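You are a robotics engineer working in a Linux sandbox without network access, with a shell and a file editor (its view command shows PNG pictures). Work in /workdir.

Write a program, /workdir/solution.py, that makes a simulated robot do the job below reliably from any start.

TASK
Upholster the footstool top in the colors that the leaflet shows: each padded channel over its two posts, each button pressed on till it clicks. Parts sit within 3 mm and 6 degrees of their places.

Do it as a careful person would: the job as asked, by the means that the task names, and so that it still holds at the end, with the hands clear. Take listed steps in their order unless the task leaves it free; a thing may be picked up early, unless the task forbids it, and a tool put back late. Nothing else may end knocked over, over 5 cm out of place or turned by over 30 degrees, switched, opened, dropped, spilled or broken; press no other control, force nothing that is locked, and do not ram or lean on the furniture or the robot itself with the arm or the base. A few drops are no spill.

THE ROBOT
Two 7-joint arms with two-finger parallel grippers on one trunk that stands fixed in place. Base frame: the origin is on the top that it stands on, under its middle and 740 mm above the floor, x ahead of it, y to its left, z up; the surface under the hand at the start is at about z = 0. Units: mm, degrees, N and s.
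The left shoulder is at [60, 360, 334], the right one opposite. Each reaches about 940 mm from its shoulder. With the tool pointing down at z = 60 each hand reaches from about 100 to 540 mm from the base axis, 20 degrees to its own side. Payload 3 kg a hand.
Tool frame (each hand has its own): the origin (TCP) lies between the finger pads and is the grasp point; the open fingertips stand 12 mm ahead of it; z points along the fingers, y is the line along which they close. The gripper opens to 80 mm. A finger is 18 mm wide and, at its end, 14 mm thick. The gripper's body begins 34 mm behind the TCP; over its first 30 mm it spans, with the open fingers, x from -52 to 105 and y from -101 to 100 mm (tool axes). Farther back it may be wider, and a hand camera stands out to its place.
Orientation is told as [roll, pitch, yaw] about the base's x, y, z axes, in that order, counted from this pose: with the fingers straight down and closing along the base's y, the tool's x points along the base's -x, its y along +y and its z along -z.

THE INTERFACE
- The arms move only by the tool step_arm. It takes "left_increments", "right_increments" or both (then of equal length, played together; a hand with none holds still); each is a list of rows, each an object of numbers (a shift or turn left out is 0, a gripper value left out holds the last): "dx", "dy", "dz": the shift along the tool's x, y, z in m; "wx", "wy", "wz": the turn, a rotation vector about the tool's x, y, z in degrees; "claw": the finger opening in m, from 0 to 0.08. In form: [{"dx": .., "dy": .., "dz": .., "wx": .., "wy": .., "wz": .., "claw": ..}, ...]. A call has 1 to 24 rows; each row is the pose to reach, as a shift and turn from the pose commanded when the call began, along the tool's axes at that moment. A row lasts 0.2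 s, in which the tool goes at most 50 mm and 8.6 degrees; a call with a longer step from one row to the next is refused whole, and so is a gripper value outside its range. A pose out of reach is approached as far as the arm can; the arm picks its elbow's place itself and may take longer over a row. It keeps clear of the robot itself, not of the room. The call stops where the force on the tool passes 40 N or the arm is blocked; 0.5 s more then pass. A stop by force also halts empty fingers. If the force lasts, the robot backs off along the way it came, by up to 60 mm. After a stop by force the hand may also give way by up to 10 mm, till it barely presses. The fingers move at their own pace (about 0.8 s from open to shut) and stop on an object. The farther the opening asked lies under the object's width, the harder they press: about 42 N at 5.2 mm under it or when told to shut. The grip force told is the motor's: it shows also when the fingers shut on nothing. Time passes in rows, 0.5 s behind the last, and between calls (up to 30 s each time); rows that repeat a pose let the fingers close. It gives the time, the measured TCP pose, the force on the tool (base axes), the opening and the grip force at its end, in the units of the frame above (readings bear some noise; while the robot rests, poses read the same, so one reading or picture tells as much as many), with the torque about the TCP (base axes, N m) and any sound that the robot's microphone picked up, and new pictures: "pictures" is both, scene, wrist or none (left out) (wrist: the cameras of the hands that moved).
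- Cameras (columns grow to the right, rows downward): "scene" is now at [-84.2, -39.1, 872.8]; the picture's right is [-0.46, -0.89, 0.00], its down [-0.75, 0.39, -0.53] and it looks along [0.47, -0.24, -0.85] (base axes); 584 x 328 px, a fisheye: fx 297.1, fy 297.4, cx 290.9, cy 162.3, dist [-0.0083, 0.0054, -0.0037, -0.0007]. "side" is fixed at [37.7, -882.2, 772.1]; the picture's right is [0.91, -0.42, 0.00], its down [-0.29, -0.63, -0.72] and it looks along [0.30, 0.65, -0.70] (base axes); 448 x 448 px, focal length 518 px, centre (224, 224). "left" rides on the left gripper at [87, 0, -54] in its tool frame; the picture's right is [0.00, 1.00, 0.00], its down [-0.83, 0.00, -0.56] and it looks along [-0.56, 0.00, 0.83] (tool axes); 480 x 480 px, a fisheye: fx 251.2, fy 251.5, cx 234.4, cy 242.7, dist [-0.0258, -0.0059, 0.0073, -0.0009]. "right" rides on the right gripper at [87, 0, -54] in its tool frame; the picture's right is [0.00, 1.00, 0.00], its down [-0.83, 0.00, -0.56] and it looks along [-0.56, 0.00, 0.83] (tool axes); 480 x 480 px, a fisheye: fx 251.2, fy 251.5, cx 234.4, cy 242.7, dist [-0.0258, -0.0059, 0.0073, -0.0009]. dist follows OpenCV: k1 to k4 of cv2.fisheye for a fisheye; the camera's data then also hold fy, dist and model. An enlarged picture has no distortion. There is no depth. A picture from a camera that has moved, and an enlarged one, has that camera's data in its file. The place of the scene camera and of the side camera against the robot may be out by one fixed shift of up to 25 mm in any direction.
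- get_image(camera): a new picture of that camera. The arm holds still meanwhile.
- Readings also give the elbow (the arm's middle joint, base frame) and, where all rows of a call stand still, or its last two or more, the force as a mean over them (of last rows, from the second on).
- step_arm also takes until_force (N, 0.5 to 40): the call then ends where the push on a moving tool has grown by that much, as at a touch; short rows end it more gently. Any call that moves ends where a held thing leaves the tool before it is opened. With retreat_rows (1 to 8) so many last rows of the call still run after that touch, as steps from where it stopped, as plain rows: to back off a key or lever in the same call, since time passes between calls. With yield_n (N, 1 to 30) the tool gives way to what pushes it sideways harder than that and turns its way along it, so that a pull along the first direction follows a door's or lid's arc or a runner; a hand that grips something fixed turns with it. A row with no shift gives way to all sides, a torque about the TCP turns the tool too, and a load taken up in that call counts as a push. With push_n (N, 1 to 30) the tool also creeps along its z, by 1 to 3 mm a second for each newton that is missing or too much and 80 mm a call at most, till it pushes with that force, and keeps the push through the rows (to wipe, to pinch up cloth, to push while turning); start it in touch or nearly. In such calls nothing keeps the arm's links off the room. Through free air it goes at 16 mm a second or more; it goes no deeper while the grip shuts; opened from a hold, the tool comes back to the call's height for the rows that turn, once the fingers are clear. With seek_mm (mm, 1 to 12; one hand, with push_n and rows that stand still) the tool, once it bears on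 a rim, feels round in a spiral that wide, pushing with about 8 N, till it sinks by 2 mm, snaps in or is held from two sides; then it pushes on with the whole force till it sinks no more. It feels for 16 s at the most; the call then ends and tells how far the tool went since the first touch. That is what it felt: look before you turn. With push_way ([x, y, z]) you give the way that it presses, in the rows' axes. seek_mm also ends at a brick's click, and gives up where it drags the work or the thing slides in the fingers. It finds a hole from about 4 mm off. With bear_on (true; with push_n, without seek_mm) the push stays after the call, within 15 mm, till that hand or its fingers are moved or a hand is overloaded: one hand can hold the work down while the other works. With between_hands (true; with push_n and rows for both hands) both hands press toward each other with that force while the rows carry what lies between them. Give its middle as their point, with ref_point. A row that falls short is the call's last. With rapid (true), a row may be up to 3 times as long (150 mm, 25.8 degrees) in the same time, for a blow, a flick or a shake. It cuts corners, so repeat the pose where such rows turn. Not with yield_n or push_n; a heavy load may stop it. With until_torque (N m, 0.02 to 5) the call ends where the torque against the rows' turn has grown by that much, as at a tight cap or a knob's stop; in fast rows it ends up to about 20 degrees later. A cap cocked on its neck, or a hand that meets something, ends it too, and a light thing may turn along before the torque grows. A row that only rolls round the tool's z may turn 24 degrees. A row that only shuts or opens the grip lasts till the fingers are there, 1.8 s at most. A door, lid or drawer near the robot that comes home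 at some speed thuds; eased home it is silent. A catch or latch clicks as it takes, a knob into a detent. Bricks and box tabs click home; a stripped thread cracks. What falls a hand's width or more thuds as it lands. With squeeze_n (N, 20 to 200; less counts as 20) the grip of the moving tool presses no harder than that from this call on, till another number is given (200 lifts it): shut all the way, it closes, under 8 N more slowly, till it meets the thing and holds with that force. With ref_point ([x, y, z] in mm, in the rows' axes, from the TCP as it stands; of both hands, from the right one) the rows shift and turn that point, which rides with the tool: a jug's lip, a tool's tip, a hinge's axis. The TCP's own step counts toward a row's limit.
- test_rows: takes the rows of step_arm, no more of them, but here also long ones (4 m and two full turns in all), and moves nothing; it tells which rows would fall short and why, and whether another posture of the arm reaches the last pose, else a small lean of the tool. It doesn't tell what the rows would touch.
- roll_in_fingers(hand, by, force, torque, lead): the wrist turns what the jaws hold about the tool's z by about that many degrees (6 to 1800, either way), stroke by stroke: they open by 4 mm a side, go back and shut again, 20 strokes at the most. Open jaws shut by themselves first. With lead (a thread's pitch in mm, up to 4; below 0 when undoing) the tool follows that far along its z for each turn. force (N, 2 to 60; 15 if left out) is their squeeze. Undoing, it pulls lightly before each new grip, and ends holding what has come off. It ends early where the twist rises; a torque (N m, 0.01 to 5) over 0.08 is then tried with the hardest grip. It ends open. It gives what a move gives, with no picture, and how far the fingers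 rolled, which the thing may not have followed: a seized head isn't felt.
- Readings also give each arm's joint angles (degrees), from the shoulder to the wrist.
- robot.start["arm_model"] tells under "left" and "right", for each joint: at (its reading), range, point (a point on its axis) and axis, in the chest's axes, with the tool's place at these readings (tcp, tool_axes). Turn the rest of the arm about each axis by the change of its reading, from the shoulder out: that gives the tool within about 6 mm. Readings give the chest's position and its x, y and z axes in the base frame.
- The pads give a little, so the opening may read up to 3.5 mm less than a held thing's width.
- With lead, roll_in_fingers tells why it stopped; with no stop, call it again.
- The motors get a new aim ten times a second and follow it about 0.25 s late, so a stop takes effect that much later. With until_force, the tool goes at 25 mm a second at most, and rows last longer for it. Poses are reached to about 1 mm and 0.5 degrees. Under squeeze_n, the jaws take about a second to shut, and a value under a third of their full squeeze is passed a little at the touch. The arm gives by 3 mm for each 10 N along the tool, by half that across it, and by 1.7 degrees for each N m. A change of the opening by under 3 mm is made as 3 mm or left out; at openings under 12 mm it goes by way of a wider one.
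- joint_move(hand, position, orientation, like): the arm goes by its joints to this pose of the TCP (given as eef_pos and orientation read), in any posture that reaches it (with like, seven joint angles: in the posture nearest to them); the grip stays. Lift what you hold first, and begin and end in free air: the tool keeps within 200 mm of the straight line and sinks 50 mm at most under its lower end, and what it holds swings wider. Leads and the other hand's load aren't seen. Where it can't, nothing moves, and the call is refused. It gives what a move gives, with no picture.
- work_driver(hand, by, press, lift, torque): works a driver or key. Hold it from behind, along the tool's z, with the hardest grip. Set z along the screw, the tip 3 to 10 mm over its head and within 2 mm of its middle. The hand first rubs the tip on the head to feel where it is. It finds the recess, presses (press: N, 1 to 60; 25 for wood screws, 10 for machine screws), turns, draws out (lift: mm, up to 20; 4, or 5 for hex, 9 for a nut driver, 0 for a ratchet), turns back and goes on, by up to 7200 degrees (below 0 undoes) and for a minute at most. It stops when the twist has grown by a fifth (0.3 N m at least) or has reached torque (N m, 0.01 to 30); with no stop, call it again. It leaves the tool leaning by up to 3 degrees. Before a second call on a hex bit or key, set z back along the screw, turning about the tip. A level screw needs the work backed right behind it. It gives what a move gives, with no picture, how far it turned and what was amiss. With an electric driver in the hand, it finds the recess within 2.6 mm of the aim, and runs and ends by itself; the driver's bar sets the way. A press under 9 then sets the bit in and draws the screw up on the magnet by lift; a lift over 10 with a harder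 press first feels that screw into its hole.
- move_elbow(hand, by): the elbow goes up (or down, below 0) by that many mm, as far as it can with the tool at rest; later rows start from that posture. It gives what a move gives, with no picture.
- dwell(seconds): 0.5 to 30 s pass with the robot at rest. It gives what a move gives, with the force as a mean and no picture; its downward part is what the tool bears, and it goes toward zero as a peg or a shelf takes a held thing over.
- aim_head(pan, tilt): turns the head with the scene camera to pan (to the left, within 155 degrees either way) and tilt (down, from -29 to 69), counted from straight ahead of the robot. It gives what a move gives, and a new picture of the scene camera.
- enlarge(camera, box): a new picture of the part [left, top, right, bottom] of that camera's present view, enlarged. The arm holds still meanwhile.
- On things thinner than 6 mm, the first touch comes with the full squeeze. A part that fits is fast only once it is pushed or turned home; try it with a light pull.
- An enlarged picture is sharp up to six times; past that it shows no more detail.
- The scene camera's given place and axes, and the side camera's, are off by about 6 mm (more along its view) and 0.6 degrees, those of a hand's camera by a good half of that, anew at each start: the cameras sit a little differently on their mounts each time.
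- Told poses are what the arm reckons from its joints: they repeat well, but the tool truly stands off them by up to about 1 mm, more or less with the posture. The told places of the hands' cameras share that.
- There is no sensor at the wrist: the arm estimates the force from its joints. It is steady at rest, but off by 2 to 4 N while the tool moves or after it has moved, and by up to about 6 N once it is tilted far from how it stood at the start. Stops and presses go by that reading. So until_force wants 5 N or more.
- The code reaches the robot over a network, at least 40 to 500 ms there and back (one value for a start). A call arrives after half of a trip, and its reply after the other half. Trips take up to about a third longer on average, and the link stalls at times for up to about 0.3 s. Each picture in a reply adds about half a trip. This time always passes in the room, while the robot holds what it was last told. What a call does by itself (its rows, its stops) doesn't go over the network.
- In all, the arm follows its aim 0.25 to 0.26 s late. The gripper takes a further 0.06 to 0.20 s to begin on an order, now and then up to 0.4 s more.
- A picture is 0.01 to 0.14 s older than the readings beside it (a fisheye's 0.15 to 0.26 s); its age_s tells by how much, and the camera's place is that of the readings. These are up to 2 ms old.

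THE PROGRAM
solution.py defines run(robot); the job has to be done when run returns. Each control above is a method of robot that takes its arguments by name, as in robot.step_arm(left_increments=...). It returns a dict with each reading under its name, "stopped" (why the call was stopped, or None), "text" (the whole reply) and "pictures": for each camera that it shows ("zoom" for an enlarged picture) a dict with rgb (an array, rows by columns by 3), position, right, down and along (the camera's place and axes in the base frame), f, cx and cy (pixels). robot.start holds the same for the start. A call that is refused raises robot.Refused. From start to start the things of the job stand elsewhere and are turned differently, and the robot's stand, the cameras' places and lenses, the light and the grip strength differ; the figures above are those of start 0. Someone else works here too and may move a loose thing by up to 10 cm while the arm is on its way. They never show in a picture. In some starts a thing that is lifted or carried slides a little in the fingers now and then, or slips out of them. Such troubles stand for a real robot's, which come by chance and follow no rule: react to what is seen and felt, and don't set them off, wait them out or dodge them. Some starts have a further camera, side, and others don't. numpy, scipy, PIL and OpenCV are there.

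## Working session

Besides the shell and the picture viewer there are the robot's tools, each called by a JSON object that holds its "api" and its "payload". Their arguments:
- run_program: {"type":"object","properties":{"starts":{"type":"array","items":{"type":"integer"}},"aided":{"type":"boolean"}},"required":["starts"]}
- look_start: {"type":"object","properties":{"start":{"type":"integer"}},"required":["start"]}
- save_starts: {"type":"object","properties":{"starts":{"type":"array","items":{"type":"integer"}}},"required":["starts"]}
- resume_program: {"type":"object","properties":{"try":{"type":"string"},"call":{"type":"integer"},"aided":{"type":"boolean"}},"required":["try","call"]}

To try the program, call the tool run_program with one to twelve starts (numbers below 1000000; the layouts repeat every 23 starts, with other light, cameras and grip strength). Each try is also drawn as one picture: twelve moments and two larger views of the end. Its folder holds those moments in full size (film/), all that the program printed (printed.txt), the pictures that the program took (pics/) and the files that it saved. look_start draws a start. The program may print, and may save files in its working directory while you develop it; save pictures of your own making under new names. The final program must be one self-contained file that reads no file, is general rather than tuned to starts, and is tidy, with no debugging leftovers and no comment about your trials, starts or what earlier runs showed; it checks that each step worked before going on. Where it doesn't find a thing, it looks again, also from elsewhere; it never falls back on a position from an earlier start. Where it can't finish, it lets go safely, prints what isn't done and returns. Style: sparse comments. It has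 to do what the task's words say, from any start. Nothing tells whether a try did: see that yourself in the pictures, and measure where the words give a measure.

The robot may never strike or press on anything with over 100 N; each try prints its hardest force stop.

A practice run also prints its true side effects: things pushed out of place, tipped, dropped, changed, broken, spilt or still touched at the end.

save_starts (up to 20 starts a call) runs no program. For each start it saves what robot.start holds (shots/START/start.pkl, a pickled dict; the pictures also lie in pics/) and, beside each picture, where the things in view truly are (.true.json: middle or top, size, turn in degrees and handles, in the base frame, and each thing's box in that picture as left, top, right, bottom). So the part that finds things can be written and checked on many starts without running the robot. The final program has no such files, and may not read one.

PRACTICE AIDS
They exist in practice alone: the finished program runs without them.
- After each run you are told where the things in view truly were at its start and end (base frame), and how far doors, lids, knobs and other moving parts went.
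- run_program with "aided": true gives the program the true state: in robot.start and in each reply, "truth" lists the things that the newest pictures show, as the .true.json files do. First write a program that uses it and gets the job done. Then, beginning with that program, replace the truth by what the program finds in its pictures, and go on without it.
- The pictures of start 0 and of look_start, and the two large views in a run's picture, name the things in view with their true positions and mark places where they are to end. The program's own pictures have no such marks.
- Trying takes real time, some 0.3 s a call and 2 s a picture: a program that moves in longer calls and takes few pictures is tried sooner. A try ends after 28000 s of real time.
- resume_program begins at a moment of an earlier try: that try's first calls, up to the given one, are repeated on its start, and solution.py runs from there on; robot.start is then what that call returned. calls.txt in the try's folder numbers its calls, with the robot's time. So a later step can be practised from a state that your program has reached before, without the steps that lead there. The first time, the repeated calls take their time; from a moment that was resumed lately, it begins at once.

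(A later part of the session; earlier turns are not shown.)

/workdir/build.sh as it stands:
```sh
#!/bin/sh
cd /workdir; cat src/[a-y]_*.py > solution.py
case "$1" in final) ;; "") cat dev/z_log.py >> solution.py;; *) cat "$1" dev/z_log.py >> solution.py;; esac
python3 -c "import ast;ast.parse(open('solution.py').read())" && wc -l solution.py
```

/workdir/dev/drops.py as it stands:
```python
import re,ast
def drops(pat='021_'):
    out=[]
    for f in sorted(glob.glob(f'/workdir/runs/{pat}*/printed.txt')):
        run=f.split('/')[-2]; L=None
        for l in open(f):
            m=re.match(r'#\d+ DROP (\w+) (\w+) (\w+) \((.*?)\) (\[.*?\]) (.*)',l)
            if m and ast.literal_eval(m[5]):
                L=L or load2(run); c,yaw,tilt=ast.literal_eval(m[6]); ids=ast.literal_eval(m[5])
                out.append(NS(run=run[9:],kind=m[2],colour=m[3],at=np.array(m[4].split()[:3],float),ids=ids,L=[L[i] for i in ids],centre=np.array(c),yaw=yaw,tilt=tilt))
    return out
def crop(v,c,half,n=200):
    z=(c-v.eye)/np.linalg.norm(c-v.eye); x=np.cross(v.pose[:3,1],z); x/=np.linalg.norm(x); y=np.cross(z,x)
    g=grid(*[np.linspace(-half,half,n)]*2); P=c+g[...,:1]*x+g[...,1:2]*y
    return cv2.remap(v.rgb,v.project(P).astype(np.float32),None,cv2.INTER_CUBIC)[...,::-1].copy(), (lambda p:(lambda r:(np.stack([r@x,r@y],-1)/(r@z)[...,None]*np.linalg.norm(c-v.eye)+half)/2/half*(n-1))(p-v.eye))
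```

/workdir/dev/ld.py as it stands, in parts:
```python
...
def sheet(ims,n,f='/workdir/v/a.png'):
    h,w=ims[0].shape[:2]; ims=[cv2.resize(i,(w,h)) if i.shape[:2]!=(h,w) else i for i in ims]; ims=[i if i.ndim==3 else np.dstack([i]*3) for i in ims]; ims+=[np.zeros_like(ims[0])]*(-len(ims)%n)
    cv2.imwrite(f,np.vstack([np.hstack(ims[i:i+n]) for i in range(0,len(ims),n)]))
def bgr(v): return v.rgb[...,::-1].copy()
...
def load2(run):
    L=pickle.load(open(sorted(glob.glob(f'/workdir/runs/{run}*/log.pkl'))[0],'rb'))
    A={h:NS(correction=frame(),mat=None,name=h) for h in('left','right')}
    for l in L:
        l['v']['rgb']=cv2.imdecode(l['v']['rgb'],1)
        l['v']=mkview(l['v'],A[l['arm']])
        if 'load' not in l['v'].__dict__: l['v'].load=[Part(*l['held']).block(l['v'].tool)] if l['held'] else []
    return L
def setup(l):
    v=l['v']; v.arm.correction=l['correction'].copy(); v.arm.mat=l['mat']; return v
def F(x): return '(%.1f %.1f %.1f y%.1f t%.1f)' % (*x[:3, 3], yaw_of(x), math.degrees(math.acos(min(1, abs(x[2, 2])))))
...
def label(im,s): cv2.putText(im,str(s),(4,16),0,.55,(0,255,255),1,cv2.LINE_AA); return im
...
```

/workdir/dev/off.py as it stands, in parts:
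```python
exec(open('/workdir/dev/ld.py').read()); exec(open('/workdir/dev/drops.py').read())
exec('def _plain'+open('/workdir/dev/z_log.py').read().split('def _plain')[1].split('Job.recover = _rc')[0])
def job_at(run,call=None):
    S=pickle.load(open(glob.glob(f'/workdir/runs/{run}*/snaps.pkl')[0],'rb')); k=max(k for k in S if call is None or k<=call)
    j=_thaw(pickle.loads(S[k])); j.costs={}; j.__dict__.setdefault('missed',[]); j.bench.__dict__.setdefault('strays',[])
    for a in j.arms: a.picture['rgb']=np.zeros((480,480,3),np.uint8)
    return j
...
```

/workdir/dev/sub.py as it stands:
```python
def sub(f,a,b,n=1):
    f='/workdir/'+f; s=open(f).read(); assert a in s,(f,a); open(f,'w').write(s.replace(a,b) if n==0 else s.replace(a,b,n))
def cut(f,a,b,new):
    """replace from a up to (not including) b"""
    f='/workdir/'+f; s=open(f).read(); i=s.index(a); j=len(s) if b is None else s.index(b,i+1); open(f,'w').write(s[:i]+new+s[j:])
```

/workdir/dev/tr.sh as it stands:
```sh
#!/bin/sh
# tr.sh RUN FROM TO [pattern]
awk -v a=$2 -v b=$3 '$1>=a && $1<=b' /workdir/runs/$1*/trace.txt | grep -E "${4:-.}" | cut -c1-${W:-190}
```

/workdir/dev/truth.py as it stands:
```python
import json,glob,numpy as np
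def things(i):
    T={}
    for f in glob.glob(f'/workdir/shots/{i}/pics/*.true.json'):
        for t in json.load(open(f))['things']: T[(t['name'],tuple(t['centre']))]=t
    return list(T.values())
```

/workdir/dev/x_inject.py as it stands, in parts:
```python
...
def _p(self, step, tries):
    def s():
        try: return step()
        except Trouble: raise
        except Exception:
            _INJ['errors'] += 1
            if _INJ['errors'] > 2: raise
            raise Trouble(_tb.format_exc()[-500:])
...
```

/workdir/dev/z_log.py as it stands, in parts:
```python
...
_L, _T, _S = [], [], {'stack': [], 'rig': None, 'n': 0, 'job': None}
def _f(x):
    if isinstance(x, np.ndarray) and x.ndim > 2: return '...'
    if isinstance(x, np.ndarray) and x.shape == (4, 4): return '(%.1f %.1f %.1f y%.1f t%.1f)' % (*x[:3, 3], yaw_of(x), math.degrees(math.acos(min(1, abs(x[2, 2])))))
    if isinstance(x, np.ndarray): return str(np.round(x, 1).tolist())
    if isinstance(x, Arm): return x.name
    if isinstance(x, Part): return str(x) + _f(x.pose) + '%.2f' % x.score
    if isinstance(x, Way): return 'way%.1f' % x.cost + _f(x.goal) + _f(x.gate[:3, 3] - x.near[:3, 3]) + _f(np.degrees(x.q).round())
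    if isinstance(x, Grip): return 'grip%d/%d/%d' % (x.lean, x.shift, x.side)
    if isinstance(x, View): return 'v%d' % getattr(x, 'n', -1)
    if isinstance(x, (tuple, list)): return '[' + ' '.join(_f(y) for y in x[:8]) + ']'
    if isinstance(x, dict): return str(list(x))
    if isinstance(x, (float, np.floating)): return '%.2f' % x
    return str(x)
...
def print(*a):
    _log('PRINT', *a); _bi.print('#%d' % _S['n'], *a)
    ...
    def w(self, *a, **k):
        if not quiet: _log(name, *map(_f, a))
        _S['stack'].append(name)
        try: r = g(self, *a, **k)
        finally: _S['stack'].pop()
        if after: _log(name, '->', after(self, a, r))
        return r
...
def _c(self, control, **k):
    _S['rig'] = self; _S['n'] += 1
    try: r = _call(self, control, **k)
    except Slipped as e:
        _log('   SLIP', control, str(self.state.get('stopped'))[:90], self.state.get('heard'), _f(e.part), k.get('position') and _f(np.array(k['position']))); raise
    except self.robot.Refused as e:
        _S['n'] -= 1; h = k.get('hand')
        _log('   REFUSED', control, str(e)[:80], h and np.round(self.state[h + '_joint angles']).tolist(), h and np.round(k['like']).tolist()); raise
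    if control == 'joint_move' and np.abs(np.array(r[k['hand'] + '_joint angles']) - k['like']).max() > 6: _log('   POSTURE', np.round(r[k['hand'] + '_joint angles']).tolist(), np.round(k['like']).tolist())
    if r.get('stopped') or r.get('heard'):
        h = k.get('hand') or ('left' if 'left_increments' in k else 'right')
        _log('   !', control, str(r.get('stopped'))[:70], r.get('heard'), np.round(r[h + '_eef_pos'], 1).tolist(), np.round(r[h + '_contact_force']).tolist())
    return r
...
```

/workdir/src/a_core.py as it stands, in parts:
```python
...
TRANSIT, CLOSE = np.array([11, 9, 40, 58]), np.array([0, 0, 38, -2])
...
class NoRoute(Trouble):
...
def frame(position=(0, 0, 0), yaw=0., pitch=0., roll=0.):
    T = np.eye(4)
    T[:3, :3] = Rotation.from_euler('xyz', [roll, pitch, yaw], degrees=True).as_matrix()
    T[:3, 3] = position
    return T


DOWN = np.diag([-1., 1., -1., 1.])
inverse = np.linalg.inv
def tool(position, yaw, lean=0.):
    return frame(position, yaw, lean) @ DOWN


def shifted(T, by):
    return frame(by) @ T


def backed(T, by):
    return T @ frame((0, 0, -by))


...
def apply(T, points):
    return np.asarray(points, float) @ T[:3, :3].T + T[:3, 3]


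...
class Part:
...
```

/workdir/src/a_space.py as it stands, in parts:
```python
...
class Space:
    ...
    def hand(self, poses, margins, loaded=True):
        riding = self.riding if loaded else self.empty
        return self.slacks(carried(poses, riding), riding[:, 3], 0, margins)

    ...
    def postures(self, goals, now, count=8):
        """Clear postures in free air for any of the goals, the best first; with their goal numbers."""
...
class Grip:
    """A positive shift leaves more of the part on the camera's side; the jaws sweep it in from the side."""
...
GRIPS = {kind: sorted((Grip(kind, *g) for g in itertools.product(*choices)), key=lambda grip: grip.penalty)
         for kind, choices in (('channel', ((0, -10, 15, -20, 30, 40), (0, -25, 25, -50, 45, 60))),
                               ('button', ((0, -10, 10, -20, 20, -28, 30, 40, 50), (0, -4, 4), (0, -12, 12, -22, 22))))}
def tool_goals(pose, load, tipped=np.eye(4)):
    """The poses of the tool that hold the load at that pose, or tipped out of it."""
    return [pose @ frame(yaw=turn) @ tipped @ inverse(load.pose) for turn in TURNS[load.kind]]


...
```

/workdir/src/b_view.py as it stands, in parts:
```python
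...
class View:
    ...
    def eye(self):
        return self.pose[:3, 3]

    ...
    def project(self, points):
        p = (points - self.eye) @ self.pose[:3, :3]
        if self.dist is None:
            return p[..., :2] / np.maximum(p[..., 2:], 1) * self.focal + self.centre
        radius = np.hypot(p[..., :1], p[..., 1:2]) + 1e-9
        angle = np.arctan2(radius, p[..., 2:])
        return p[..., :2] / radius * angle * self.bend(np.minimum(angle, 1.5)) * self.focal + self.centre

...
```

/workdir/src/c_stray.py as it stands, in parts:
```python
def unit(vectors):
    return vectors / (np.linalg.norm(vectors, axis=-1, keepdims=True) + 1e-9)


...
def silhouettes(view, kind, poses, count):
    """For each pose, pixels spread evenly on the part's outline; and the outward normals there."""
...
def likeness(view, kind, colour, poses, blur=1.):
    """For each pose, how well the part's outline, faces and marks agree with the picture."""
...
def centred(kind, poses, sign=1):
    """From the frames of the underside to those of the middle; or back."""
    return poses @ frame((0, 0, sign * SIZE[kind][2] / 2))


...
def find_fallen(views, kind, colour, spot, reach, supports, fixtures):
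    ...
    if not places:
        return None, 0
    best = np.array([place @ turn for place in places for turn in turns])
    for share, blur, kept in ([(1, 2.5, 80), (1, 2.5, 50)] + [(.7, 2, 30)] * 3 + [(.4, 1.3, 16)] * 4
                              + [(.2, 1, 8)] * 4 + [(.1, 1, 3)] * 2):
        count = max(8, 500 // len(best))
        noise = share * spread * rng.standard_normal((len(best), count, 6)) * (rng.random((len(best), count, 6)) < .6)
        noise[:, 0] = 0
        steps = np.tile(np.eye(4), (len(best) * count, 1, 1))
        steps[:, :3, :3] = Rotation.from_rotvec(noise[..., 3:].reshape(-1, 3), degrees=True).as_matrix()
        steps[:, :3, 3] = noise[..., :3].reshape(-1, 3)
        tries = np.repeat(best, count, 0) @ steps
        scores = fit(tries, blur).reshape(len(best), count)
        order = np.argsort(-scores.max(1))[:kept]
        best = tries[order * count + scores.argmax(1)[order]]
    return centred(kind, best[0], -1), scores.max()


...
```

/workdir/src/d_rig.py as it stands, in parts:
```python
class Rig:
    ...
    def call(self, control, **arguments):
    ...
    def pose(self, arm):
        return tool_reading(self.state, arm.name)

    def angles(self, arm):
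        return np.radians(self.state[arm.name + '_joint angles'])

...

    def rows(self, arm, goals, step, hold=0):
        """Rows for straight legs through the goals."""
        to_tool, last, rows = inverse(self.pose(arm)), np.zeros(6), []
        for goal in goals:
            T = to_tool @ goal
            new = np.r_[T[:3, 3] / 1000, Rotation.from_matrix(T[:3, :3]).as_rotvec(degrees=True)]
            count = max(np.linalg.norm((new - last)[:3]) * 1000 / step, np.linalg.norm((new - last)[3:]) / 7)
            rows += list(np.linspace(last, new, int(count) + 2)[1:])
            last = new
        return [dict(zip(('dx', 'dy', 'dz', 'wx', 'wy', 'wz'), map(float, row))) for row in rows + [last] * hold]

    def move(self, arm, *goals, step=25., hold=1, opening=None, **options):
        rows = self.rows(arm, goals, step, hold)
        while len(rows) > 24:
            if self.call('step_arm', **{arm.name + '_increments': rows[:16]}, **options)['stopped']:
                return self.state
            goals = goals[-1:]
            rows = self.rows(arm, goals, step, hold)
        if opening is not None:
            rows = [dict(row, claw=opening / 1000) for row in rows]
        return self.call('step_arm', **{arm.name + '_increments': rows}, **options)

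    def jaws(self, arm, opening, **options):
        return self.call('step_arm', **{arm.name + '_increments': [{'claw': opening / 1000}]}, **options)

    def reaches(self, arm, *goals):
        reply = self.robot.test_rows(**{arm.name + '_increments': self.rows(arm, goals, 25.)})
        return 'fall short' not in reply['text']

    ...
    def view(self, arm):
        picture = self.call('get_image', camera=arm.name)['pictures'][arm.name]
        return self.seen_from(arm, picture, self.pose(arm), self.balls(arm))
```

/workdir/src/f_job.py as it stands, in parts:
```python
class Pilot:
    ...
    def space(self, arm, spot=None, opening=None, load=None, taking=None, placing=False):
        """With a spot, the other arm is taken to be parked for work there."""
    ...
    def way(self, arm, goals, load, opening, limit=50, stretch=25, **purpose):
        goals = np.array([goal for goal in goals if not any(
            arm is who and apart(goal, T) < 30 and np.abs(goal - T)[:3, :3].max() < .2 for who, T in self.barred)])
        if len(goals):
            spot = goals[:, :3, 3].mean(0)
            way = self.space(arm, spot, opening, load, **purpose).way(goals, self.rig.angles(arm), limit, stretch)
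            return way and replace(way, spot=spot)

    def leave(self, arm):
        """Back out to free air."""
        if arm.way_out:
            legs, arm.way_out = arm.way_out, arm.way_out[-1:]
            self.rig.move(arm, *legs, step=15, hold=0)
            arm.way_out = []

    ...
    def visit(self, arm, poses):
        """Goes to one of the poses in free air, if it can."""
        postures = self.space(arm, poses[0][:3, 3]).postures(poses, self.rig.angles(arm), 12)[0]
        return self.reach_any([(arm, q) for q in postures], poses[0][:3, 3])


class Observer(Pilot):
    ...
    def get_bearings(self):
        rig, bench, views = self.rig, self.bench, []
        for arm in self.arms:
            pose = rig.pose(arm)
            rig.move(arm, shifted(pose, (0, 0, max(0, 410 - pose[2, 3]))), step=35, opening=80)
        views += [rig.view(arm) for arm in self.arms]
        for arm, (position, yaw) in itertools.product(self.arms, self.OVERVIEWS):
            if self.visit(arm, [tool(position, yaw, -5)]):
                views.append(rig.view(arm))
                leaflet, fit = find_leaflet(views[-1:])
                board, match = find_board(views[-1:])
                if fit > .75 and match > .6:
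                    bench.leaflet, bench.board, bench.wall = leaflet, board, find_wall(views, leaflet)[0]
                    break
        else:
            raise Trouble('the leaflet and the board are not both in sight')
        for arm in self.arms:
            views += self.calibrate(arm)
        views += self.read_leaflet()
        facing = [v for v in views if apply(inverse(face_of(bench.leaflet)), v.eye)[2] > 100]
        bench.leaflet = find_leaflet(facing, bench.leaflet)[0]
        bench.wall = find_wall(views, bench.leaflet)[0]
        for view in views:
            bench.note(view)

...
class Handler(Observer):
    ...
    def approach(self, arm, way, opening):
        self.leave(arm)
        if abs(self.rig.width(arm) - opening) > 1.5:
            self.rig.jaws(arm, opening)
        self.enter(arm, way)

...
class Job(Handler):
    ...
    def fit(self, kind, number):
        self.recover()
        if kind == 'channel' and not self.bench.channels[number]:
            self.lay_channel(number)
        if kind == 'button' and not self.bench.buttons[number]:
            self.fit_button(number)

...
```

```bash
cd /workdir && dev/tr.sh 022_start120 562 622 "plan_rescue|release ->|examine|find_fallen"; echo;  dev/tr.sh 022_start122 925 1110 "plan_rescue|release ->|examine|find_fallen"
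```

```text
 564 1054.9 examine orange button(260.0 130.6 125.3 y41.7 t87.2)0.00
 576 1080.7  find_fallen [v125 v126 v127] button orange [260.0, 130.6, 42.0] 160 -> (264.4 126.5 13.4 y-165.7 t73.5) up-0.28 0.52
 585 1095.6  find_fallen [v128 v129 v130] button orange [264.4, 126.5, 13.4] 24 -> (263.1 126.8 13.7 y-169.3 t77.4) up-0.22 0.35
 585 1095.6  find_fallen [v125 v126 v127] button orange [260.0, 130.6, 42.0] 160 -> (141.0 259.4 15.0 y111.0 t37.3) up0.79 0.40
 585 1095.6  find_fallen [v125 v126 v127] button orange [141.0, 259.4, 15.0] 24 -> (139.5 258.7 15.1 y-138.6 t41.6) up0.75 0.39
 585 1095.6 examine -> Trueorange button(143.1 255.9 9.9 y-138.6 t41.6)1.00 up0.75 err [4.5, -4.3, 8.1] true tilt 0
 585 1095.6  plan_rescue -> [right way1.8(142.8 256.5 21.9 y146.4 t29.0)[0.0, 0.0, 50.0][37.0, 36.0, 41.0, 120.0, 14.0, 25.0, -88.0] 40]
 594 1119.5 examine orange button(143.1 255.9 9.9 y-138.6 t41.6)0.00
 604 1135.5  find_fallen [v131 v132 v133] button orange [143.1, 255.9, 42.0] 160 -> (266.1 126.6 15.0 y-11.5 t89.2) up0.01 0.44
 619 1164.1  find_fallen [v134 v135 v136] button orange [266.1, 126.6, 15.0] 24 -> (264.3 126.3 15.0 y54.3 t89.5) up0.01 0.38
 619 1164.1  find_fallen [v131 v132 v133] button orange [143.1, 255.9, 42.0] 160 -> (66.7 275.2 12.8 y-19.5 t89.9) up0.00 0.42
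 619 1164.1  find_fallen [v131 v132 v133] button orange [66.7, 275.2, 12.8] 24 -> (66.8 275.5 13.6 y75.3 t79.0) up-0.19 0.42
 619 1164.1 examine -> Trueorange button(73.2 272.9 14.9 y75.3 t79.0)1.00 up-0.19 err [-65.2, 8.5, 6.6] true tilt 0
 619 1164.1  plan_rescue -> None
 619 1164.1 examine orange button(73.2 272.9 14.9 y75.3 t79.0)0.00

 944 1596.4 examine teal button(353.2 -10.0 111.0 y128.7 t0.1)0.00
 957 1619.6  find_fallen [v200 v201 v202] button teal [353.2, -10.0, 42.0] 160 -> (350.3 33.4 51.7 y-92.3 t0.1) up1.00 0.31
 966 1633.4  find_fallen [v203 v204 v205] button teal [350.3, 33.4, 51.7] 24 -> (349.6 3.1 54.9 y-21.8 t89.9) up-0.00 0.36
 966 1633.4  find_fallen [v200 v201 v202] button teal [353.2, -10.0, 42.0] 160 -> (314.9 4.4 57.9 y-64.6 t78.9) up-0.19 0.29
 976 1649.1  find_fallen [v206 v207 v208] button teal [314.9, 4.4, 57.9] 24 -> (346.3 -1.2 54.3 y-150.0 t88.3) up-0.03 0.37
 976 1649.1  find_fallen [v200 v201 v202] button teal [353.2, -10.0, 42.0] 160 -> (298.1 -17.9 57.4 y-35.7 t90.0) up-0.00 0.25
 987 1669.8  find_fallen [v209 v210 v211] button teal [583.2, -10.0, 42.0] 160 -> (635.8 66.5 4.9 y-180.0 t0.1) up-1.00 0.12
1006 1709.8  find_fallen [v212 v213 v214] button teal [238.2, 189.2, 42.0] 160 -> (66.8 276.1 13.5 y-92.5 t89.9) up0.00 0.32
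1006 1709.8  find_fallen [v212 v213 v214] button teal [66.8, 276.1, 13.5] 24 -> (64.6 274.5 13.7 y45.7 t74.9) up-0.26 0.39
1006 1709.8 examine -> Trueteal button(70.7 271.5 15.5 y45.7 t74.9)1.00 up-0.26 err [-264.4, 255.5, -36.3] true tilt 0
1006 1709.8  plan_rescue -> None
1006 1709.8 examine teal button(70.7 271.5 15.5 y45.7 t74.9)0.00
1019 1731.6  find_fallen [v215 v216 v217] button teal [300.7, 271.5, 42.0] 160 -> (340.5 136.4 13.8 y-166.2 t79.0) up-0.19 0.06
1038 1767.6  find_fallen [v218 v219 v220] button teal [185.7, 470.7, 42.0] 160 -> (65.2 442.9 17.2 y10.6 t89.8) up0.00 0.36
1038 1767.6  find_fallen [v218 v219 v220] button teal [65.2, 442.9, 17.2] 24 -> (64.4 444.9 13.5 y93.9 t79.0) up-0.19 0.36
1038 1767.6  find_fallen [v218 v219 v220] button teal [185.7, 470.7, 42.0] 160 -> (25.0 459.8 13.7 y-178.7 t79.0) up-0.19 0.10
1051 1789.8  find_fallen [v221 v222 v223] button teal [-44.3, 470.7, 42.0] 160 -> (-215.0 546.0 7.1 y-6.8 t0.3) up-1.00 0.20
1067 1821.3  find_fallen [v224 v225 v226] button teal [-159.3, 271.5, 42.0] 160 -> (-99.5 350.9 13.8 y-85.6 t78.8) up-0.19 0.13
1086 1862.4  find_fallen [v227 v228 v229] button teal [-44.3, 72.3, 42.0] 160 -> (-208.2 228.8 12.3 y40.0 t79.0) up-0.19 0.09
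1095 1877.9  find_fallen [v230 v231 v232] button teal [185.7, 72.3, 42.0] 160 -> (346.9 1.4 53.9 y134.1 t46.9) up0.68 0.42
1108 1903.5  find_fallen [v233 v234 v235] button teal [346.9, 1.4, 53.9] 24 -> (347.5 0.4 51.5 y-130.8 t88.6) up0.02 0.39
1108 1903.5 examine -> Trueteal button(352.8 -4.1 51.3 y-130.8 t88.6)1.00 up0.02 err [0.5, -0.6, 1.5] true tilt 90
1108 1903.5  plan_rescue -> [left way0.3(347.5 0.4 64.0 y-40.8 t22.0)[0.0, 0.0, 50.0][145.0, 6.0, -87.0, 160.0, 17.0, -2.0, 1.0] 40]
```

```bash
cd /workdir && cat > dev/crop.py <<'EOF'
"""crop.py RUN:view[:k] ...: crops round the pose of the k-th find that starts at that view"""
exec(open('/workdir/dev/ld.py').read())
ims=[];C={}
for a in sys.argv[1:]:
    run,i,*k=a.split(':'); L=C[run]=C.get(run) or load2(run); f=L[int(i)]['finds'][int(k[0]) if k else -1]
    mid=centred(f['kind'],f['pose'])[:3,3]
    for n in (f['ids']+f['ids'])[:3]:
        v=setup(L[n]); p=v.project(mid); h=45 if f['kind']=='button' else 140; K=210/(2*h)
        im=cv2.warpAffine(bgr(v),np.array([[K,0,105-K*p[0]],[0,K,105-K*p[1]]]),(210,210),flags=cv2.INTER_CUBIC)
        px=silhouettes(v,f['kind'],f['pose'][None],20)[0][0]
        for q in px: cv2.circle(im,tuple(np.round((q-p)*K+105).astype(int).tolist()),1,(255,0,255),-1)
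        ims.append(label(im,'%d %.2f'%(n,likeness(v,f['kind'],f['colour'],f['pose'][None])[0])))
sheet(ims,6)
EOF
export OMP_NUM_THREADS=1 OPENBLAS_NUM_THREADS=1; python3 dev/crop.py 022_start120:128 022_start120:134 022_start128:189 022_start122:203 022_start122:233 022_start122:212 022_start120:131 022_start128:213
```

```text
(no output)
```

View /workdir/v/a.png

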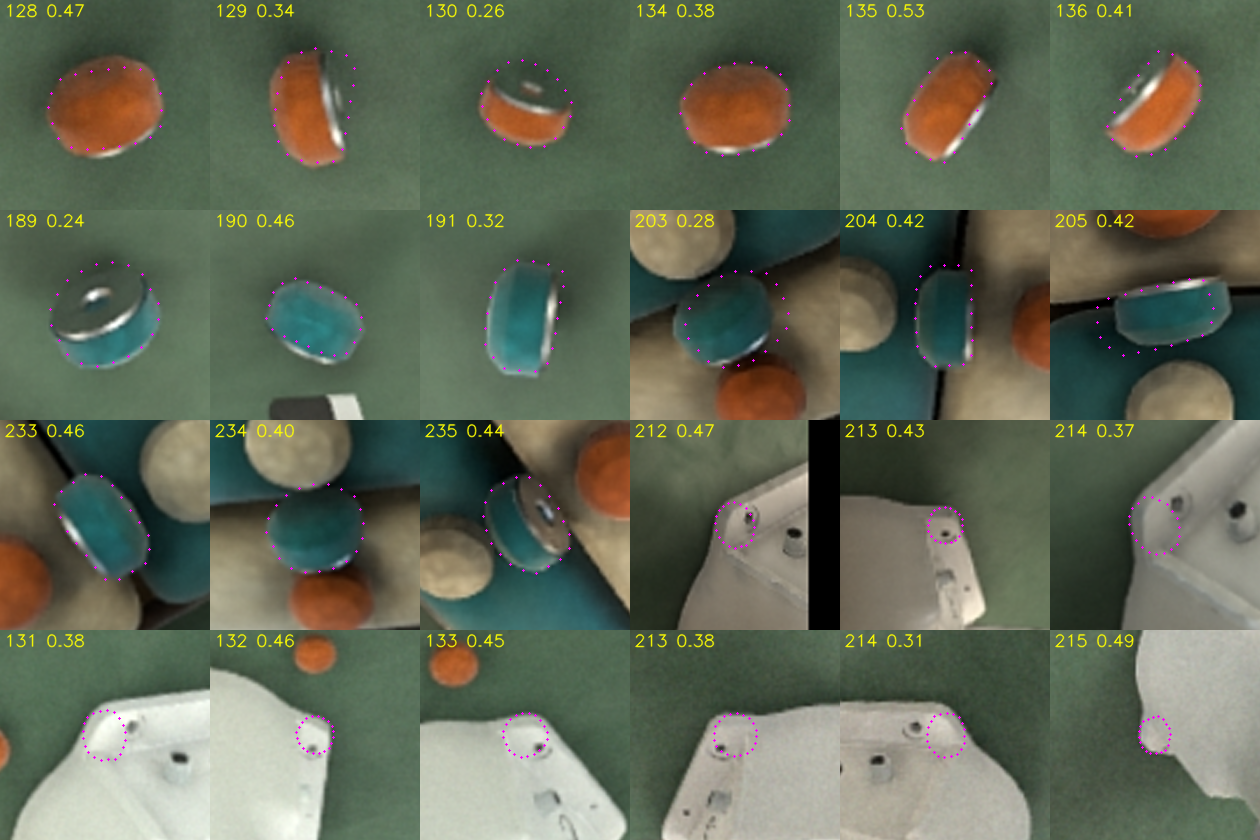

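```bash
cd /workdir && export OMP_NUM_THREADS=1 OPENBLAS_NUM_THREADS=1 && cat > dev/y5.py <<'EOF'
exec(open('/workdir/dev/off.py').read())
j=job_at('022_start115',1404); b=j.bench
print([ (str(p),F(p.pose),round(p.score,2)) for p in b.parts]); print(F(b.board), b.channels, b.buttons)
part=[p for p in b.parts if p.colour=='teal'][0]
part.pose=frame((169,-335,0))
for name,ch,bt in (('full',list(b.channels),list(b.buttons)),('channels',list(b.channels),[None]*8),('empty',[None]*4,[None]*8)):
    b.channels,b.buttons=ch,bt
    for arm in j.arms:
        res=[]
        for grip in GRIPS['button']:
            load=grip.load(swept=False); goals=np.array(tool_goals(part.pose,load))
            sp=j.space(arm,part.pose[:3,3],grip.opening,load,taking=part)
            sl=np.min([sp.hand(backed(goals,d),CLOSE,False) for d in (0,25)],0)
            k=sl.min(1).argmax(); res.append((sl[k].min(),grip,k*6,sl[k].round(1)))
        res.sort(key=lambda r:-r[0])
        print(name,arm.name)
        for r in res[:4]:
            g=r[1]; load=g.load(swept=False); w=j.way(arm,tool_goals(part.pose,load),load,g.opening,50,taking=part)
            print('   ',g.lean,g.shift,g.side,r[2],r[3],w and round(w.cost,1))
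EOF
python3 dev/y5.py
```

```text
[('teal button', '(168.2 -333.3 0.0 y144.6 t0.0)', np.float64(0.76)), ('grey button', '(263.1 -754.6 0.0 y5.0 t0.0)', np.float64(0.04)), ('grey button', '(-22.3 -244.8 0.0 y122.4 t0.0)', np.float64(0.17)), ('grey button', '(74.0 272.7 0.0 y4.9 t0.0)', np.float64(0.64)), ('grey button', '(80.9 -274.9 0.0 y65.1 t0.0)', np.float64(0.18)), ('grey button', '(28.1 -159.2 0.0 y151.0 t0.0)', np.float64(0.11)), ('grey button', '(445.6 -202.9 0.0 y1.5 t0.0)', np.float64(0.12))]
(299.2 -184.9 -0.0 y-2.5 t0.0) ['teal', 'cream', 'grey', 'orange'] ['cream', 'cream', 'orange', 'orange', None, 'teal', 'grey', 'grey']
full left
    -28 -4 -22 120 [-3.8 12.7 -4.8  6.7] None
    40 4 22 324 [-3.3 13.6 -5.4  6.9] None
    -28 -4 12 72 [-5.1 -0.9 -6.7  6.7] None
    50 -4 22 318 [-7.7 11.1 -4.9  6.8] None
full right
    -28 -4 -22 120 [-3.8 12.7 -4.8  6.7] None
    40 4 22 324 [-3.3 13.6 -4.9  6.9] None
    -28 -4 12 72 [-5.1 -0.9 -6.7  6.7] None
    50 -4 22 318 [-7.7 11.1 -2.7  6.8] None
channels left
    -28 -4 -22 120 [-3.8 12.7 -4.8  6.7] None
    40 4 22 324 [-3.3 13.6 -5.4  6.9] None
    -28 -4 12 72 [-5.1 -0.9 -6.7  6.7] None
    50 -4 22 318 [-7.7 11.1 -4.9  6.8] None
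channels right
    -28 -4 -22 120 [-3.8 12.7 -4.8  6.7] None
    40 4 22 324 [-3.3 13.6 -4.9  6.9] None
    -28 -4 12 72 [-5.1 -0.9 -6.7  6.7] None
    50 -4 22 318 [-7.7 11.1 -2.7  6.8] None
empty left
    50 4 22 312 [-1.2  4.8 -2.2  6.8] None
    50 0 22 318 [-2.8  9.  -2.4  6.8] None
    50 4 -12 240 [ 5.   3.5 -4.5  6.8] None
    -28 -4 -22 120 [-3.8 12.7 -4.8  6.7] None
empty right
    50 4 22 312 [-1.2  4.8  0.1  6.8] None
    50 4 -12 240 [ 5.   3.5 -2.2  6.8] None
    50 -4 22 318 [-1.7 11.1 -2.7  6.8] None
    50 0 22 318 [-2.8  9.  -0.1  6.8] None
```

```bash
cd /workdir && cat > dev/x_drag.py <<'EOF'


def _work(self):
    self.get_bearings()
    rig, bench = self.rig, self.bench
    def truth(p, arm):
        rig.view(arm)
        ts = [t for t in rig.state['truth'] if 'button' in t['name']]
        t = min(ts, key=lambda t: np.linalg.norm(np.subtract(t['centre'][:2], p[:2])))
        return np.round(t['centre'], 1).tolist(), t['tilt']
    arm = self.arms[0]
    at = np.array([243., 172, 0])
    for lean, opening, force, off, way in ((0, 0, 6, 0, (1, 0)), (0, 0, 10, 0, (-1, 0)), (-25, 80, 6, 0, (1, 0)), (-25, 80, 6, 6, (-1, 0)), (35, 80, 6, 0, (1, 0)), (35, 80, 6, 6, (-1, 0)), (-25, 80, 6, 0, (0, 1)), (35, 80, 12, 0, (0, -1)), (0, 80, 5, 5, (1, 0))):
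        T = tool((0, 0, 0), 0, lean)
        tip = min(([x, opening / 2 + 7 * bool(opening), 12] for x in ((-9, 9) if lean else (0,))), key=lambda p: apply(T, p)[2])
        goal = shifted(T, at + (off * way[0], off * way[1], 14) - apply(T, tip))
        rig.jaws(arm, opening)
        self.visit(arm, [shifted(goal, (0, 0, 80))])
        rig.move(arm, shifted(goal, (0, 0, 8)), step=15)
        rig.move(arm, shifted(goal, (0, 0, -8)), step=1.5, until_force=force)
        p = rig.pose(arm); f = rig.force(arm)
        rig.move(arm, shifted(p, (40 * way[0], 40 * way[1], -.5)), step=3)
        f2 = rig.force(arm)
        rig.move(arm, shifted(rig.pose(arm), (0, 0, 90)), step=15)
        new, tilt = truth(at + (20 * way[0], 20 * way[1], 0), arm)
        print('DRAG', lean, opening, force, off, way, 'z', _f(p[2, 3] - goal[2, 3]), _f(f), _f(f2), 'moved', _f(np.array(new) - at), tilt)
        at = np.array([*new[:2], 0])
    rig.jaws(arm, 80)
    part = Part('button', 'teal', frame((169, -335, 0)))
    for arm in self.arms:
        for lean, shift, side, turn in ((-28, -4, -22, 120), (50, 4, -12, 240), (50, 4, 22, 312), (40, 4, 22, 324), (-28, -4, 0, 102), (50, 4, 0, 282)):
            grip = Grip('button', lean, shift, side); load = grip.load(swept=False)
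            goal = part.pose @ frame(yaw=turn) @ inverse(load.pose)
            out = unit(goal[:3, 3] * (1, 1, 0) - (60, -360, 0))
            try:
                for d in (15, 30, 50):
                    way = self.way(arm, [shifted(goal, d * out + (0, 0, 30))], load, grip.opening, 80)
                    if way: break
                else:
                    print('NOWAY', arm.name, lean, shift, side); continue
                self.approach(arm, way, grip.opening)
                arm.way_out = [way.gate]
                rig.move(arm, way.near, way.goal, step=10)
                res = []
                for d in (12, 8, 4, 0, -4, -8, -12, -16):
                    g = shifted(goal, d * out)
                    res.append('%d:%d%s' % (d, self.space(arm, taking=part).hand(g[None], CLOSE, False)[0, 2], 'Y' if rig.reaches(arm, g) else 'n'))
                print('PROBE', arm.name, lean, shift, side, ' '.join(res))
                self.leave(arm)
            except Trouble as e: print(e)
Job.work = _work
EOF
./build.sh dev/x_drag.py
```

```text
2290 solution.py
```

{"api": "run_program", "payload": {"starts": [115], "aided": true}}

```text
start 115: the program did not end by itself; ended at 44519 s after 36409 calls; force stops 0; side effects: none; picture: runs/023_start115/film.png
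truly, at the start (base frame, mm): footstool board middle [299.0, -185.0, 25.0], turned -2.0 degrees; padded channel middle [296.0, 76.0, 16.0], turned -79.0 degrees; padded channel middle [556.0, 184.0, 16.0], turned -60.0 degrees; padded channel middle [316.0, -472.0, 16.0], turned -108.0 degrees; padded channel middle [335.0, -364.0, 16.0], turned -87.0 degrees; covered button middle [243.0, 172.0, 7.0], turned -81.0 degrees; covered button middle [132.0, 184.0, 7.0], turned -68.0 degrees; covered button middle [206.0, -8.0, 7.0], turned 95.0 degrees; covered button middle [419.0, -12.0, 7.0], turned -166.0 degrees; covered button middle [287.0, -575.0, 7.0], turned 114.0 degrees; covered button middle [169.0, -335.0, 7.0], turned 79.0 degrees; covered button middle [474.0, -587.0, 7.0], turned 21.0 degrees; covered button middle [460.0, -437.0, 7.0], turned 103.0 degrees; leaflet middle [562.0, -173.0, 133.0], turned -89.0 degrees; wiring chart middle [811.0, -150.0, 195.0], turned 90.0 degrees
truly, at the end (base frame, mm): footstool board middle [299.0, -185.0, 25.0], turned -2.0 degrees; padded channel middle [296.0, 76.0, 16.0], turned -79.0 degrees; padded channel middle [556.0, 184.0, 16.0], turned -60.0 degrees; padded channel middle [316.0, -472.0, 16.0], turned -108.0 degrees; padded channel middle [335.0, -364.0, 16.0], turned -87.0 degrees; covered button middle [243.0, 172.0, 7.0], turned -81.0 degrees; covered button middle [132.0, 184.0, 7.0], turned -68.0 degrees; covered button middle [206.0, -8.0, 7.0], turned 95.0 degrees; covered button middle [419.0, -12.0, 7.0], turned -166.0 degrees; covered button middle [287.0, -575.0, 7.0], turned 114.0 degrees; covered button middle [169.0, -335.0, 7.0], turned 79.0 degrees; covered button middle [474.0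, -587.0, 7.0], turned 21.0 degrees; covered button middle [460.0, -437.0, 7.0], turned 103.0 degrees; leaflet middle [562.0, -173.0, 133.0], turned -89.0 degrees; scrap tray middle [335.0, 790.0, 18.0], turned -90.0 degrees
```

```bash
cd /workdir; cat runs/023_start115/printed.txt | head; wc -l runs/023_start115/calls.txt; sed -n '55,75p' runs/023_start115/calls.txt | cut -c1-200; tail -3 runs/023_start115/calls.txt | cut -c1-200
```

```text
36409 runs/023_start115/calls.txt
55 110.2 s step_arm
56 114.1 s step_arm
57 117.7 s step_arm
58 118.7 s step_arm
59 119.5 s step_arm
60 120.3 s step_arm
61 121.1 s step_arm
62 122.0 s step_arm
63 122.8 s step_arm
64 123.6 s step_arm
65 124.4 s step_arm
66 125.2 s step_arm
67 126.1 s step_arm
68 126.9 s step_arm
69 127.7 s step_arm
70 128.5 s step_arm
71 129.3 s step_arm
72 130.2 s step_arm
73 131.0 s step_arm
74 131.8 s step_arm
75 132.6 s step_arm
36407 44516.4 s step_arm
36408 44517.6 s step_arm
36409 44518.8 s step_arm
```

```bash
cd /workdir && rm -rf runs/023_start115/pics && grep -n "while " src/*.py && python3 - <<'EOF'
exec(open('dev/sub.py').read())
cut('src/d_rig.py',"        rows = self.rows(arm, goals, step, hold)\n        while len(rows)","        if opening is not None:","""        rows = self.rows(arm, goals, step, hold)
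        while len(rows) > 24:
            if self.call('step_arm', **{arm.name + '_increments': rows[:16]}, **options)['stopped']:
                return self.state
            before, rows = len(rows), self.rows(arm, goals[-1:], step, hold)
            if len(rows) > before - 6:
                raise NoRoute(f'the {arm.name} arm falls short')
""")
sub('dev/z_log.py',"    _S['rig'] = self; _S['n'] += 1\n","    _S['rig'] = self; _S['n'] += 1\n    if _S['n'] > 2600 or _tm.time() - _T0 > 4500: raise SystemError('watchdog')\n")
sub('dev/z_log.py',"def _f(x):","_T0 = _tm.time()\ndef _f(x):")
sub('dev/x_inject.py',"except Trouble: raise","except (Trouble, SystemError): raise")
sub('dev/x_drag.py',"""        T = tool((0, 0, 0), 0, lean)
""","""        T = tool((0, 0, 0), 0, lean)
""")
s=open('dev/x_drag.py').read()
s=s.replace("at = np.array([243., 172, 0])","at = np.array([419., -12, 0]); at = np.array([*truth(at, arm)[0][:2], 0])")
s=s.replace("        self.visit(arm, [shifted(goal, (0, 0, 80))])\n","        if not self.visit(arm, [shifted(goal, (0, 0, 80))]) or self.space(arm).hand(goal[None], CLOSE)[0, 0] < 0:\n            print('skip', lean); continue\n")
s=s.replace("T = tool((0, 0, 0), 0, lean)","T = tool((0, 0, 0), 0, lean)")
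open('dev/x_drag.py','w').write(s)
EOF
grep -n "def move" -A16 src/d_rig.py; cat > dev/y6.py <<'EOF'
exec(open('/workdir/dev/off.py').read())
j=job_at('022_start115',70); arm=j.arms[0]
print([F(p.pose) for p in j.bench.parts if p.kind=='button'])
for at in ((243,172,0),(419,-12,0),(206,-8,0)):
  for arm in j.arms:
    out=[]
    for yaw in range(0,360,45):
        ok=0
        for lean in (0,-25,35):
          for d in (0,40):
            goal=tool(np.add(at,(d,0,26)),yaw,lean); sp=j.space(arm,goal[:3,3],80)
            ok+=len(sp.postures([shifted(goal,(0,0,80))],j.rig.angles(arm),12)[0])>0 and sp.hand(goal[None],CLOSE)[0,0]>5
        out.append(int(ok))
    print(at,arm.name,out)
EOF
export OMP_NUM_THREADS=1 OPENBLAS_NUM_THREADS=1; timeout 200 python3 dev/y6.py
```

```text
src/a_core.py:155:    pose: np.ndarray  # the middle of its underside; in the tool frame while it is held
src/a_space.py:133:                while rest:
src/a_space.py:169:    """Whether the tool stays near a straight line while the joints go from a to b."""
src/d_rig.py:60:        while len(rows) > 24:
src/f_job.py:606:        while bench.strays:
58:    def move(self, arm, *goals, step=25., hold=1, opening=None, **options):
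59-        rows = self.rows(arm, goals, step, hold)
60-        while len(rows) > 24:
61-            if self.call('step_arm', **{arm.name + '_increments': rows[:16]}, **options)['stopped']:
62-                return self.state
63-            before, rows = len(rows), self.rows(arm, goals[-1:], step, hold)
64-            if len(rows) > before - 6:
65-                raise NoRoute(f'the {arm.name} arm falls short')
66-        if opening is not None:
67-            rows = [dict(row, claw=opening / 1000) for row in rows]
68-        return self.call('step_arm', **{arm.name + '_increments': rows}, **options)
69-
70-    def jaws(self, arm, opening, **options):
71-        return self.call('step_arm', **{arm.name + '_increments': [{'claw': opening / 1000}]}, **options)
72-
73-    def reaches(self, arm, *goals):
74-        reply = self.robot.test_rows(**{arm.name + '_increments': self.rows(arm, goals, 25.)})
['(459.2 -435.9 0.0 y44.7 t0.0)', '(422.6 -8.5 0.0 y127.9 t0.0)', '(285.1 -569.5 0.0 y10.4 t0.0)', '(472.9 -588.3 0.0 y90.0 t0.0)', '(247.1 174.2 0.0 y9.7 t0.0)', '(132.7 185.5 0.0 y28.1 t0.0)', '(208.9 -4.7 0.0 y54.9 t0.0)', '(168.2 -332.9 0.0 y151.8 t0.0)']
(243, 172, 0) left [5, 4, 2, 0, 4, 5, 3, 5]
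(243, 172, 0) right [6, 5, 2, 2, 6, 6, 3, 4]
(419, -12, 0) left [3, 0, 0, 1, 2, 1, 0, 0]
(419, -12, 0) right [3, 0, 0, 1, 2, 1, 0, 0]
(206, -8, 0) left [6, 3, 3, 4, 6, 4, 4, 6]
(206, -8, 0) right [6, 3, 3, 4, 6, 4, 4, 6]
```

```bash
cd /workdir && python3 - <<'EOF'
exec(open('dev/sub.py').read())
cut('src/d_rig.py',"    def rows(self, arm, goals","    def jaws(",'''    def path(self, arm, goals, step):
        """Poses along straight legs through the goals."""
        poses = [self.pose(arm)]
        for goal in goals:
            start, leg = poses[-1], motion(inverse(poses[-1]) @ goal)
            count = 1 + int(max(np.linalg.norm(leg[:3]) / step, np.linalg.norm(leg[3:]) / 7))
            poses += list(start @ motions(np.linspace(0, leg, count + 1)[1:]))
        return poses[1:]

    def rows(self, arm, poses, **claw):
        rows = [motion(inverse(self.pose(arm)) @ pose) / (1000, 1000, 1000, 1, 1, 1) for pose in poses]
        return {arm.name + '_increments': [dict(zip(('dx', 'dy', 'dz', 'wx', 'wy', 'wz'), row.tolist()), **claw)
                                           for row in rows]}

    def move(self, arm, *goals, step=25., hold=1, **options):
        poses = self.path(arm, goals, step) + [goals[-1]] * hold
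        for first in range(0, len(poses), 24):
            ahead = motion(inverse(self.pose(arm)) @ poses[first])
            if np.linalg.norm(ahead[:3]) > step + 8 or np.linalg.norm(ahead[3:]) > 8.5:
                raise NoRoute(f'the {arm.name} arm falls short')
            if self.call('step_arm', **self.rows(arm, poses[first:first + 24]), **options)['stopped']:
                break

''')
sub('src/d_rig.py',"self.robot.test_rows(**{arm.name + '_increments': self.rows(arm, goals, 25.)})","self.robot.test_rows(**self.rows(arm, self.path(arm, goals, 25.)[:24]))")
sub('src/d_rig.py','''    def rows(self, arm, poses, **claw):
        rows = [motion(inverse(self.pose(arm)) @ pose) / (1000, 1000, 1000, 1, 1, 1) for pose in poses]
        return {arm.name + '_increments': [dict(zip(('dx', 'dy', 'dz', 'wx', 'wy', 'wz'), row.tolist()), **claw)
                                           for row in rows]}
''','''    def rows(self, arm, poses):
        rows = [motion(inverse(self.pose(arm)) @ pose) / (1000, 1000, 1000, 1, 1, 1) for pose in poses]
        return {arm.name + '_increments': [dict(zip(('dx', 'dy', 'dz', 'wx', 'wy', 'wz'), row.tolist())) for row in rows]}
''')
sub('src/d_rig.py',"""    def jaws(self, arm, opening, **options):
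        return self.call('step_arm', **{arm.name + '_increments': [{'claw': opening / 1000}]}, **options)""","""    def jaws(self, arm, opening):
        self.call('step_arm', **{arm.name + '_increments': [{'claw': min(80., float(opening)) / 1000}]})""")
sub('src/f_job.py',"step=35, opening=80)","step=35)")
sub('src/a_core.py',"DOWN = np.diag",'''def motion(T):
    """A frame as its shift and its rotation vector in degrees."""
    return np.r_[T[:3, 3], Rotation.from_matrix(T[:3, :3]).as_rotvec(degrees=True)]


def motions(vectors):
    frames = np.tile(np.eye(4), (len(vectors), 1, 1))
    frames[:, :3, :3], frames[:, :3, 3] = Rotation.from_rotvec(vectors[:, 3:], degrees=True).as_matrix(), vectors[:, :3]
    return frames


DOWN = np.diag''')
cut('src/c_stray.py',"        steps = np.tile(np.eye(4)","        scores = fit(tries","        tries = np.repeat(best, count, 0) @ motions(noise.reshape(-1, 6))\n")
s=open('dev/x_drag.py').read()
s=s.replace("at = np.array([419., -12, 0]); at = np.array([*truth(at, arm)[0][:2], 0])","arm = self.arms[1]; at = np.array([243., 172, 0])")
s=s.replace("T = tool((0, 0, 0), 0, lean)","T = tool((0, 0, 0), 180, lean)")
open('dev/x_drag.py','w').write(s)
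EOF
grep -n "opening=\|rig.force\|\.move(" src/f_job.py | cut -c1-150; ./build.sh dev/x_drag.py; cat > dev/y7.py <<'EOF'
exec(open('/workdir/dev/off.py').read())
j=job_at('022_start115',70); arm=j.arms[0]; T=j.rig.pose(arm)
P=j.rig.path(arm,[shifted(T,(0,0,30)),shifted(T,(10,0,30))@frame(yaw=20)],12); print(len(P)); print(j.rig.rows(arm,P))
EOF
export OMP_NUM_THREADS=1 OPENBLAS_NUM_THREADS=1; timeout 200 python3 dev/y7.py | cut -c1-1200
```

```text
11:    def space(self, arm, spot=None, opening=None, load=None, taking=None, placing=False):
33:            self.rig.move(arm, *legs, step=15, hold=0)
98:            rig.move(arm, shifted(pose, (0, 0, max(0, 410 - pose[2, 3]))), step=35)
352:        rig.move(arm, way.near, way.goal, step=5, until_force=9)
372:                rig.move(arm, near, step=12, hold=2)
416:        rig.move(arm, way.near, step=6, hold=0, until_force=22)
460:                rig.move(arm, way.near, above, step=12, hold=0)
461:                rig.move(arm, shifted(way.goal, (0, 0, -1)), step=3, until_force=7)
502:            rig.move(arm, hover, step=12, hold=2)
511:            rig.move(arm, start, shifted(start, (0, 0, aim[2, 3] - 1 - start[2, 3])), step=3, until_force=force)
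531:            rig.move(arm, shifted(aim, (0, 0, TIP_Z + 6 - seat[2, 3])), step=8, hold=0)
534:            rig.move(arm, shifted(aim, (0, 0, height - seat[2, 3])), step=10, hold=2)
543:        rig.move(arm, shifted(rig.pose(arm), (0, 0, goal[2, 3] + 10 - rig.pose(arm)[2, 3])), step=10, hold=0)
547:        rig.move(arm, shifted(goal, (0, 0, 6)), step=10, hold=0)
548:        rig.move(arm, shifted(goal, (0, 0, -4 - force / 3)), step=1.5, hold=0, until_force=force)
2301 solution.py
6
{'left_increments': [{'dx': -0.000366437087065492, 'dy': 0.0005926654304649901, 'dz': -0.009975694038449376, 'wx': -4.900510701011851e-17, 'wy': -1.2167910664095459e-17, 'wz': -6.946691394737708e-16}, {'dx': -0.0007328741741310978, 'dy': 0.0011853308609298665, 'dz': -0.019951388076898807, 'wx': -4.900510701011851e-17, 'wy': -1.2167910664095459e-17, 'wz': -6.946691394737708e-16}, {'dx': -0.00109931126119659, 'dy': 0.0017779962913948566, 'dz': -0.029927082115348128, 'wx': -4.900510701011851e-17, 'wy': -1.2167910664095459e-17, 'wz': -6.946691394737708e-16}, {'dx': -0.00438080366320537, 'dy': 0.0011987718898556067, 'dz': -0.029840955352194158, 'wx': 5.777463442036237e-17, 'wy': 6.393480789014682e-17, 'wz': 6.666666666666666}, {'dx': -0.0076622960652140935, 'dy': 0.0006195474883162433, 'dz': -0.0297548285890403, 'wx': -4.696146259300089e-16, 'wy': 4.1074265208545597e-16, 'wz': 13.333333333333332}, {'dx': -0.010943788467222873, 'dy': 4.032308677687979e-05, 'dz': -0.02966870182588633, 'wx': 2.111976938435001e-16, 'wy': 5.841671961476577e-16, 'wz': 20.0}]}
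```

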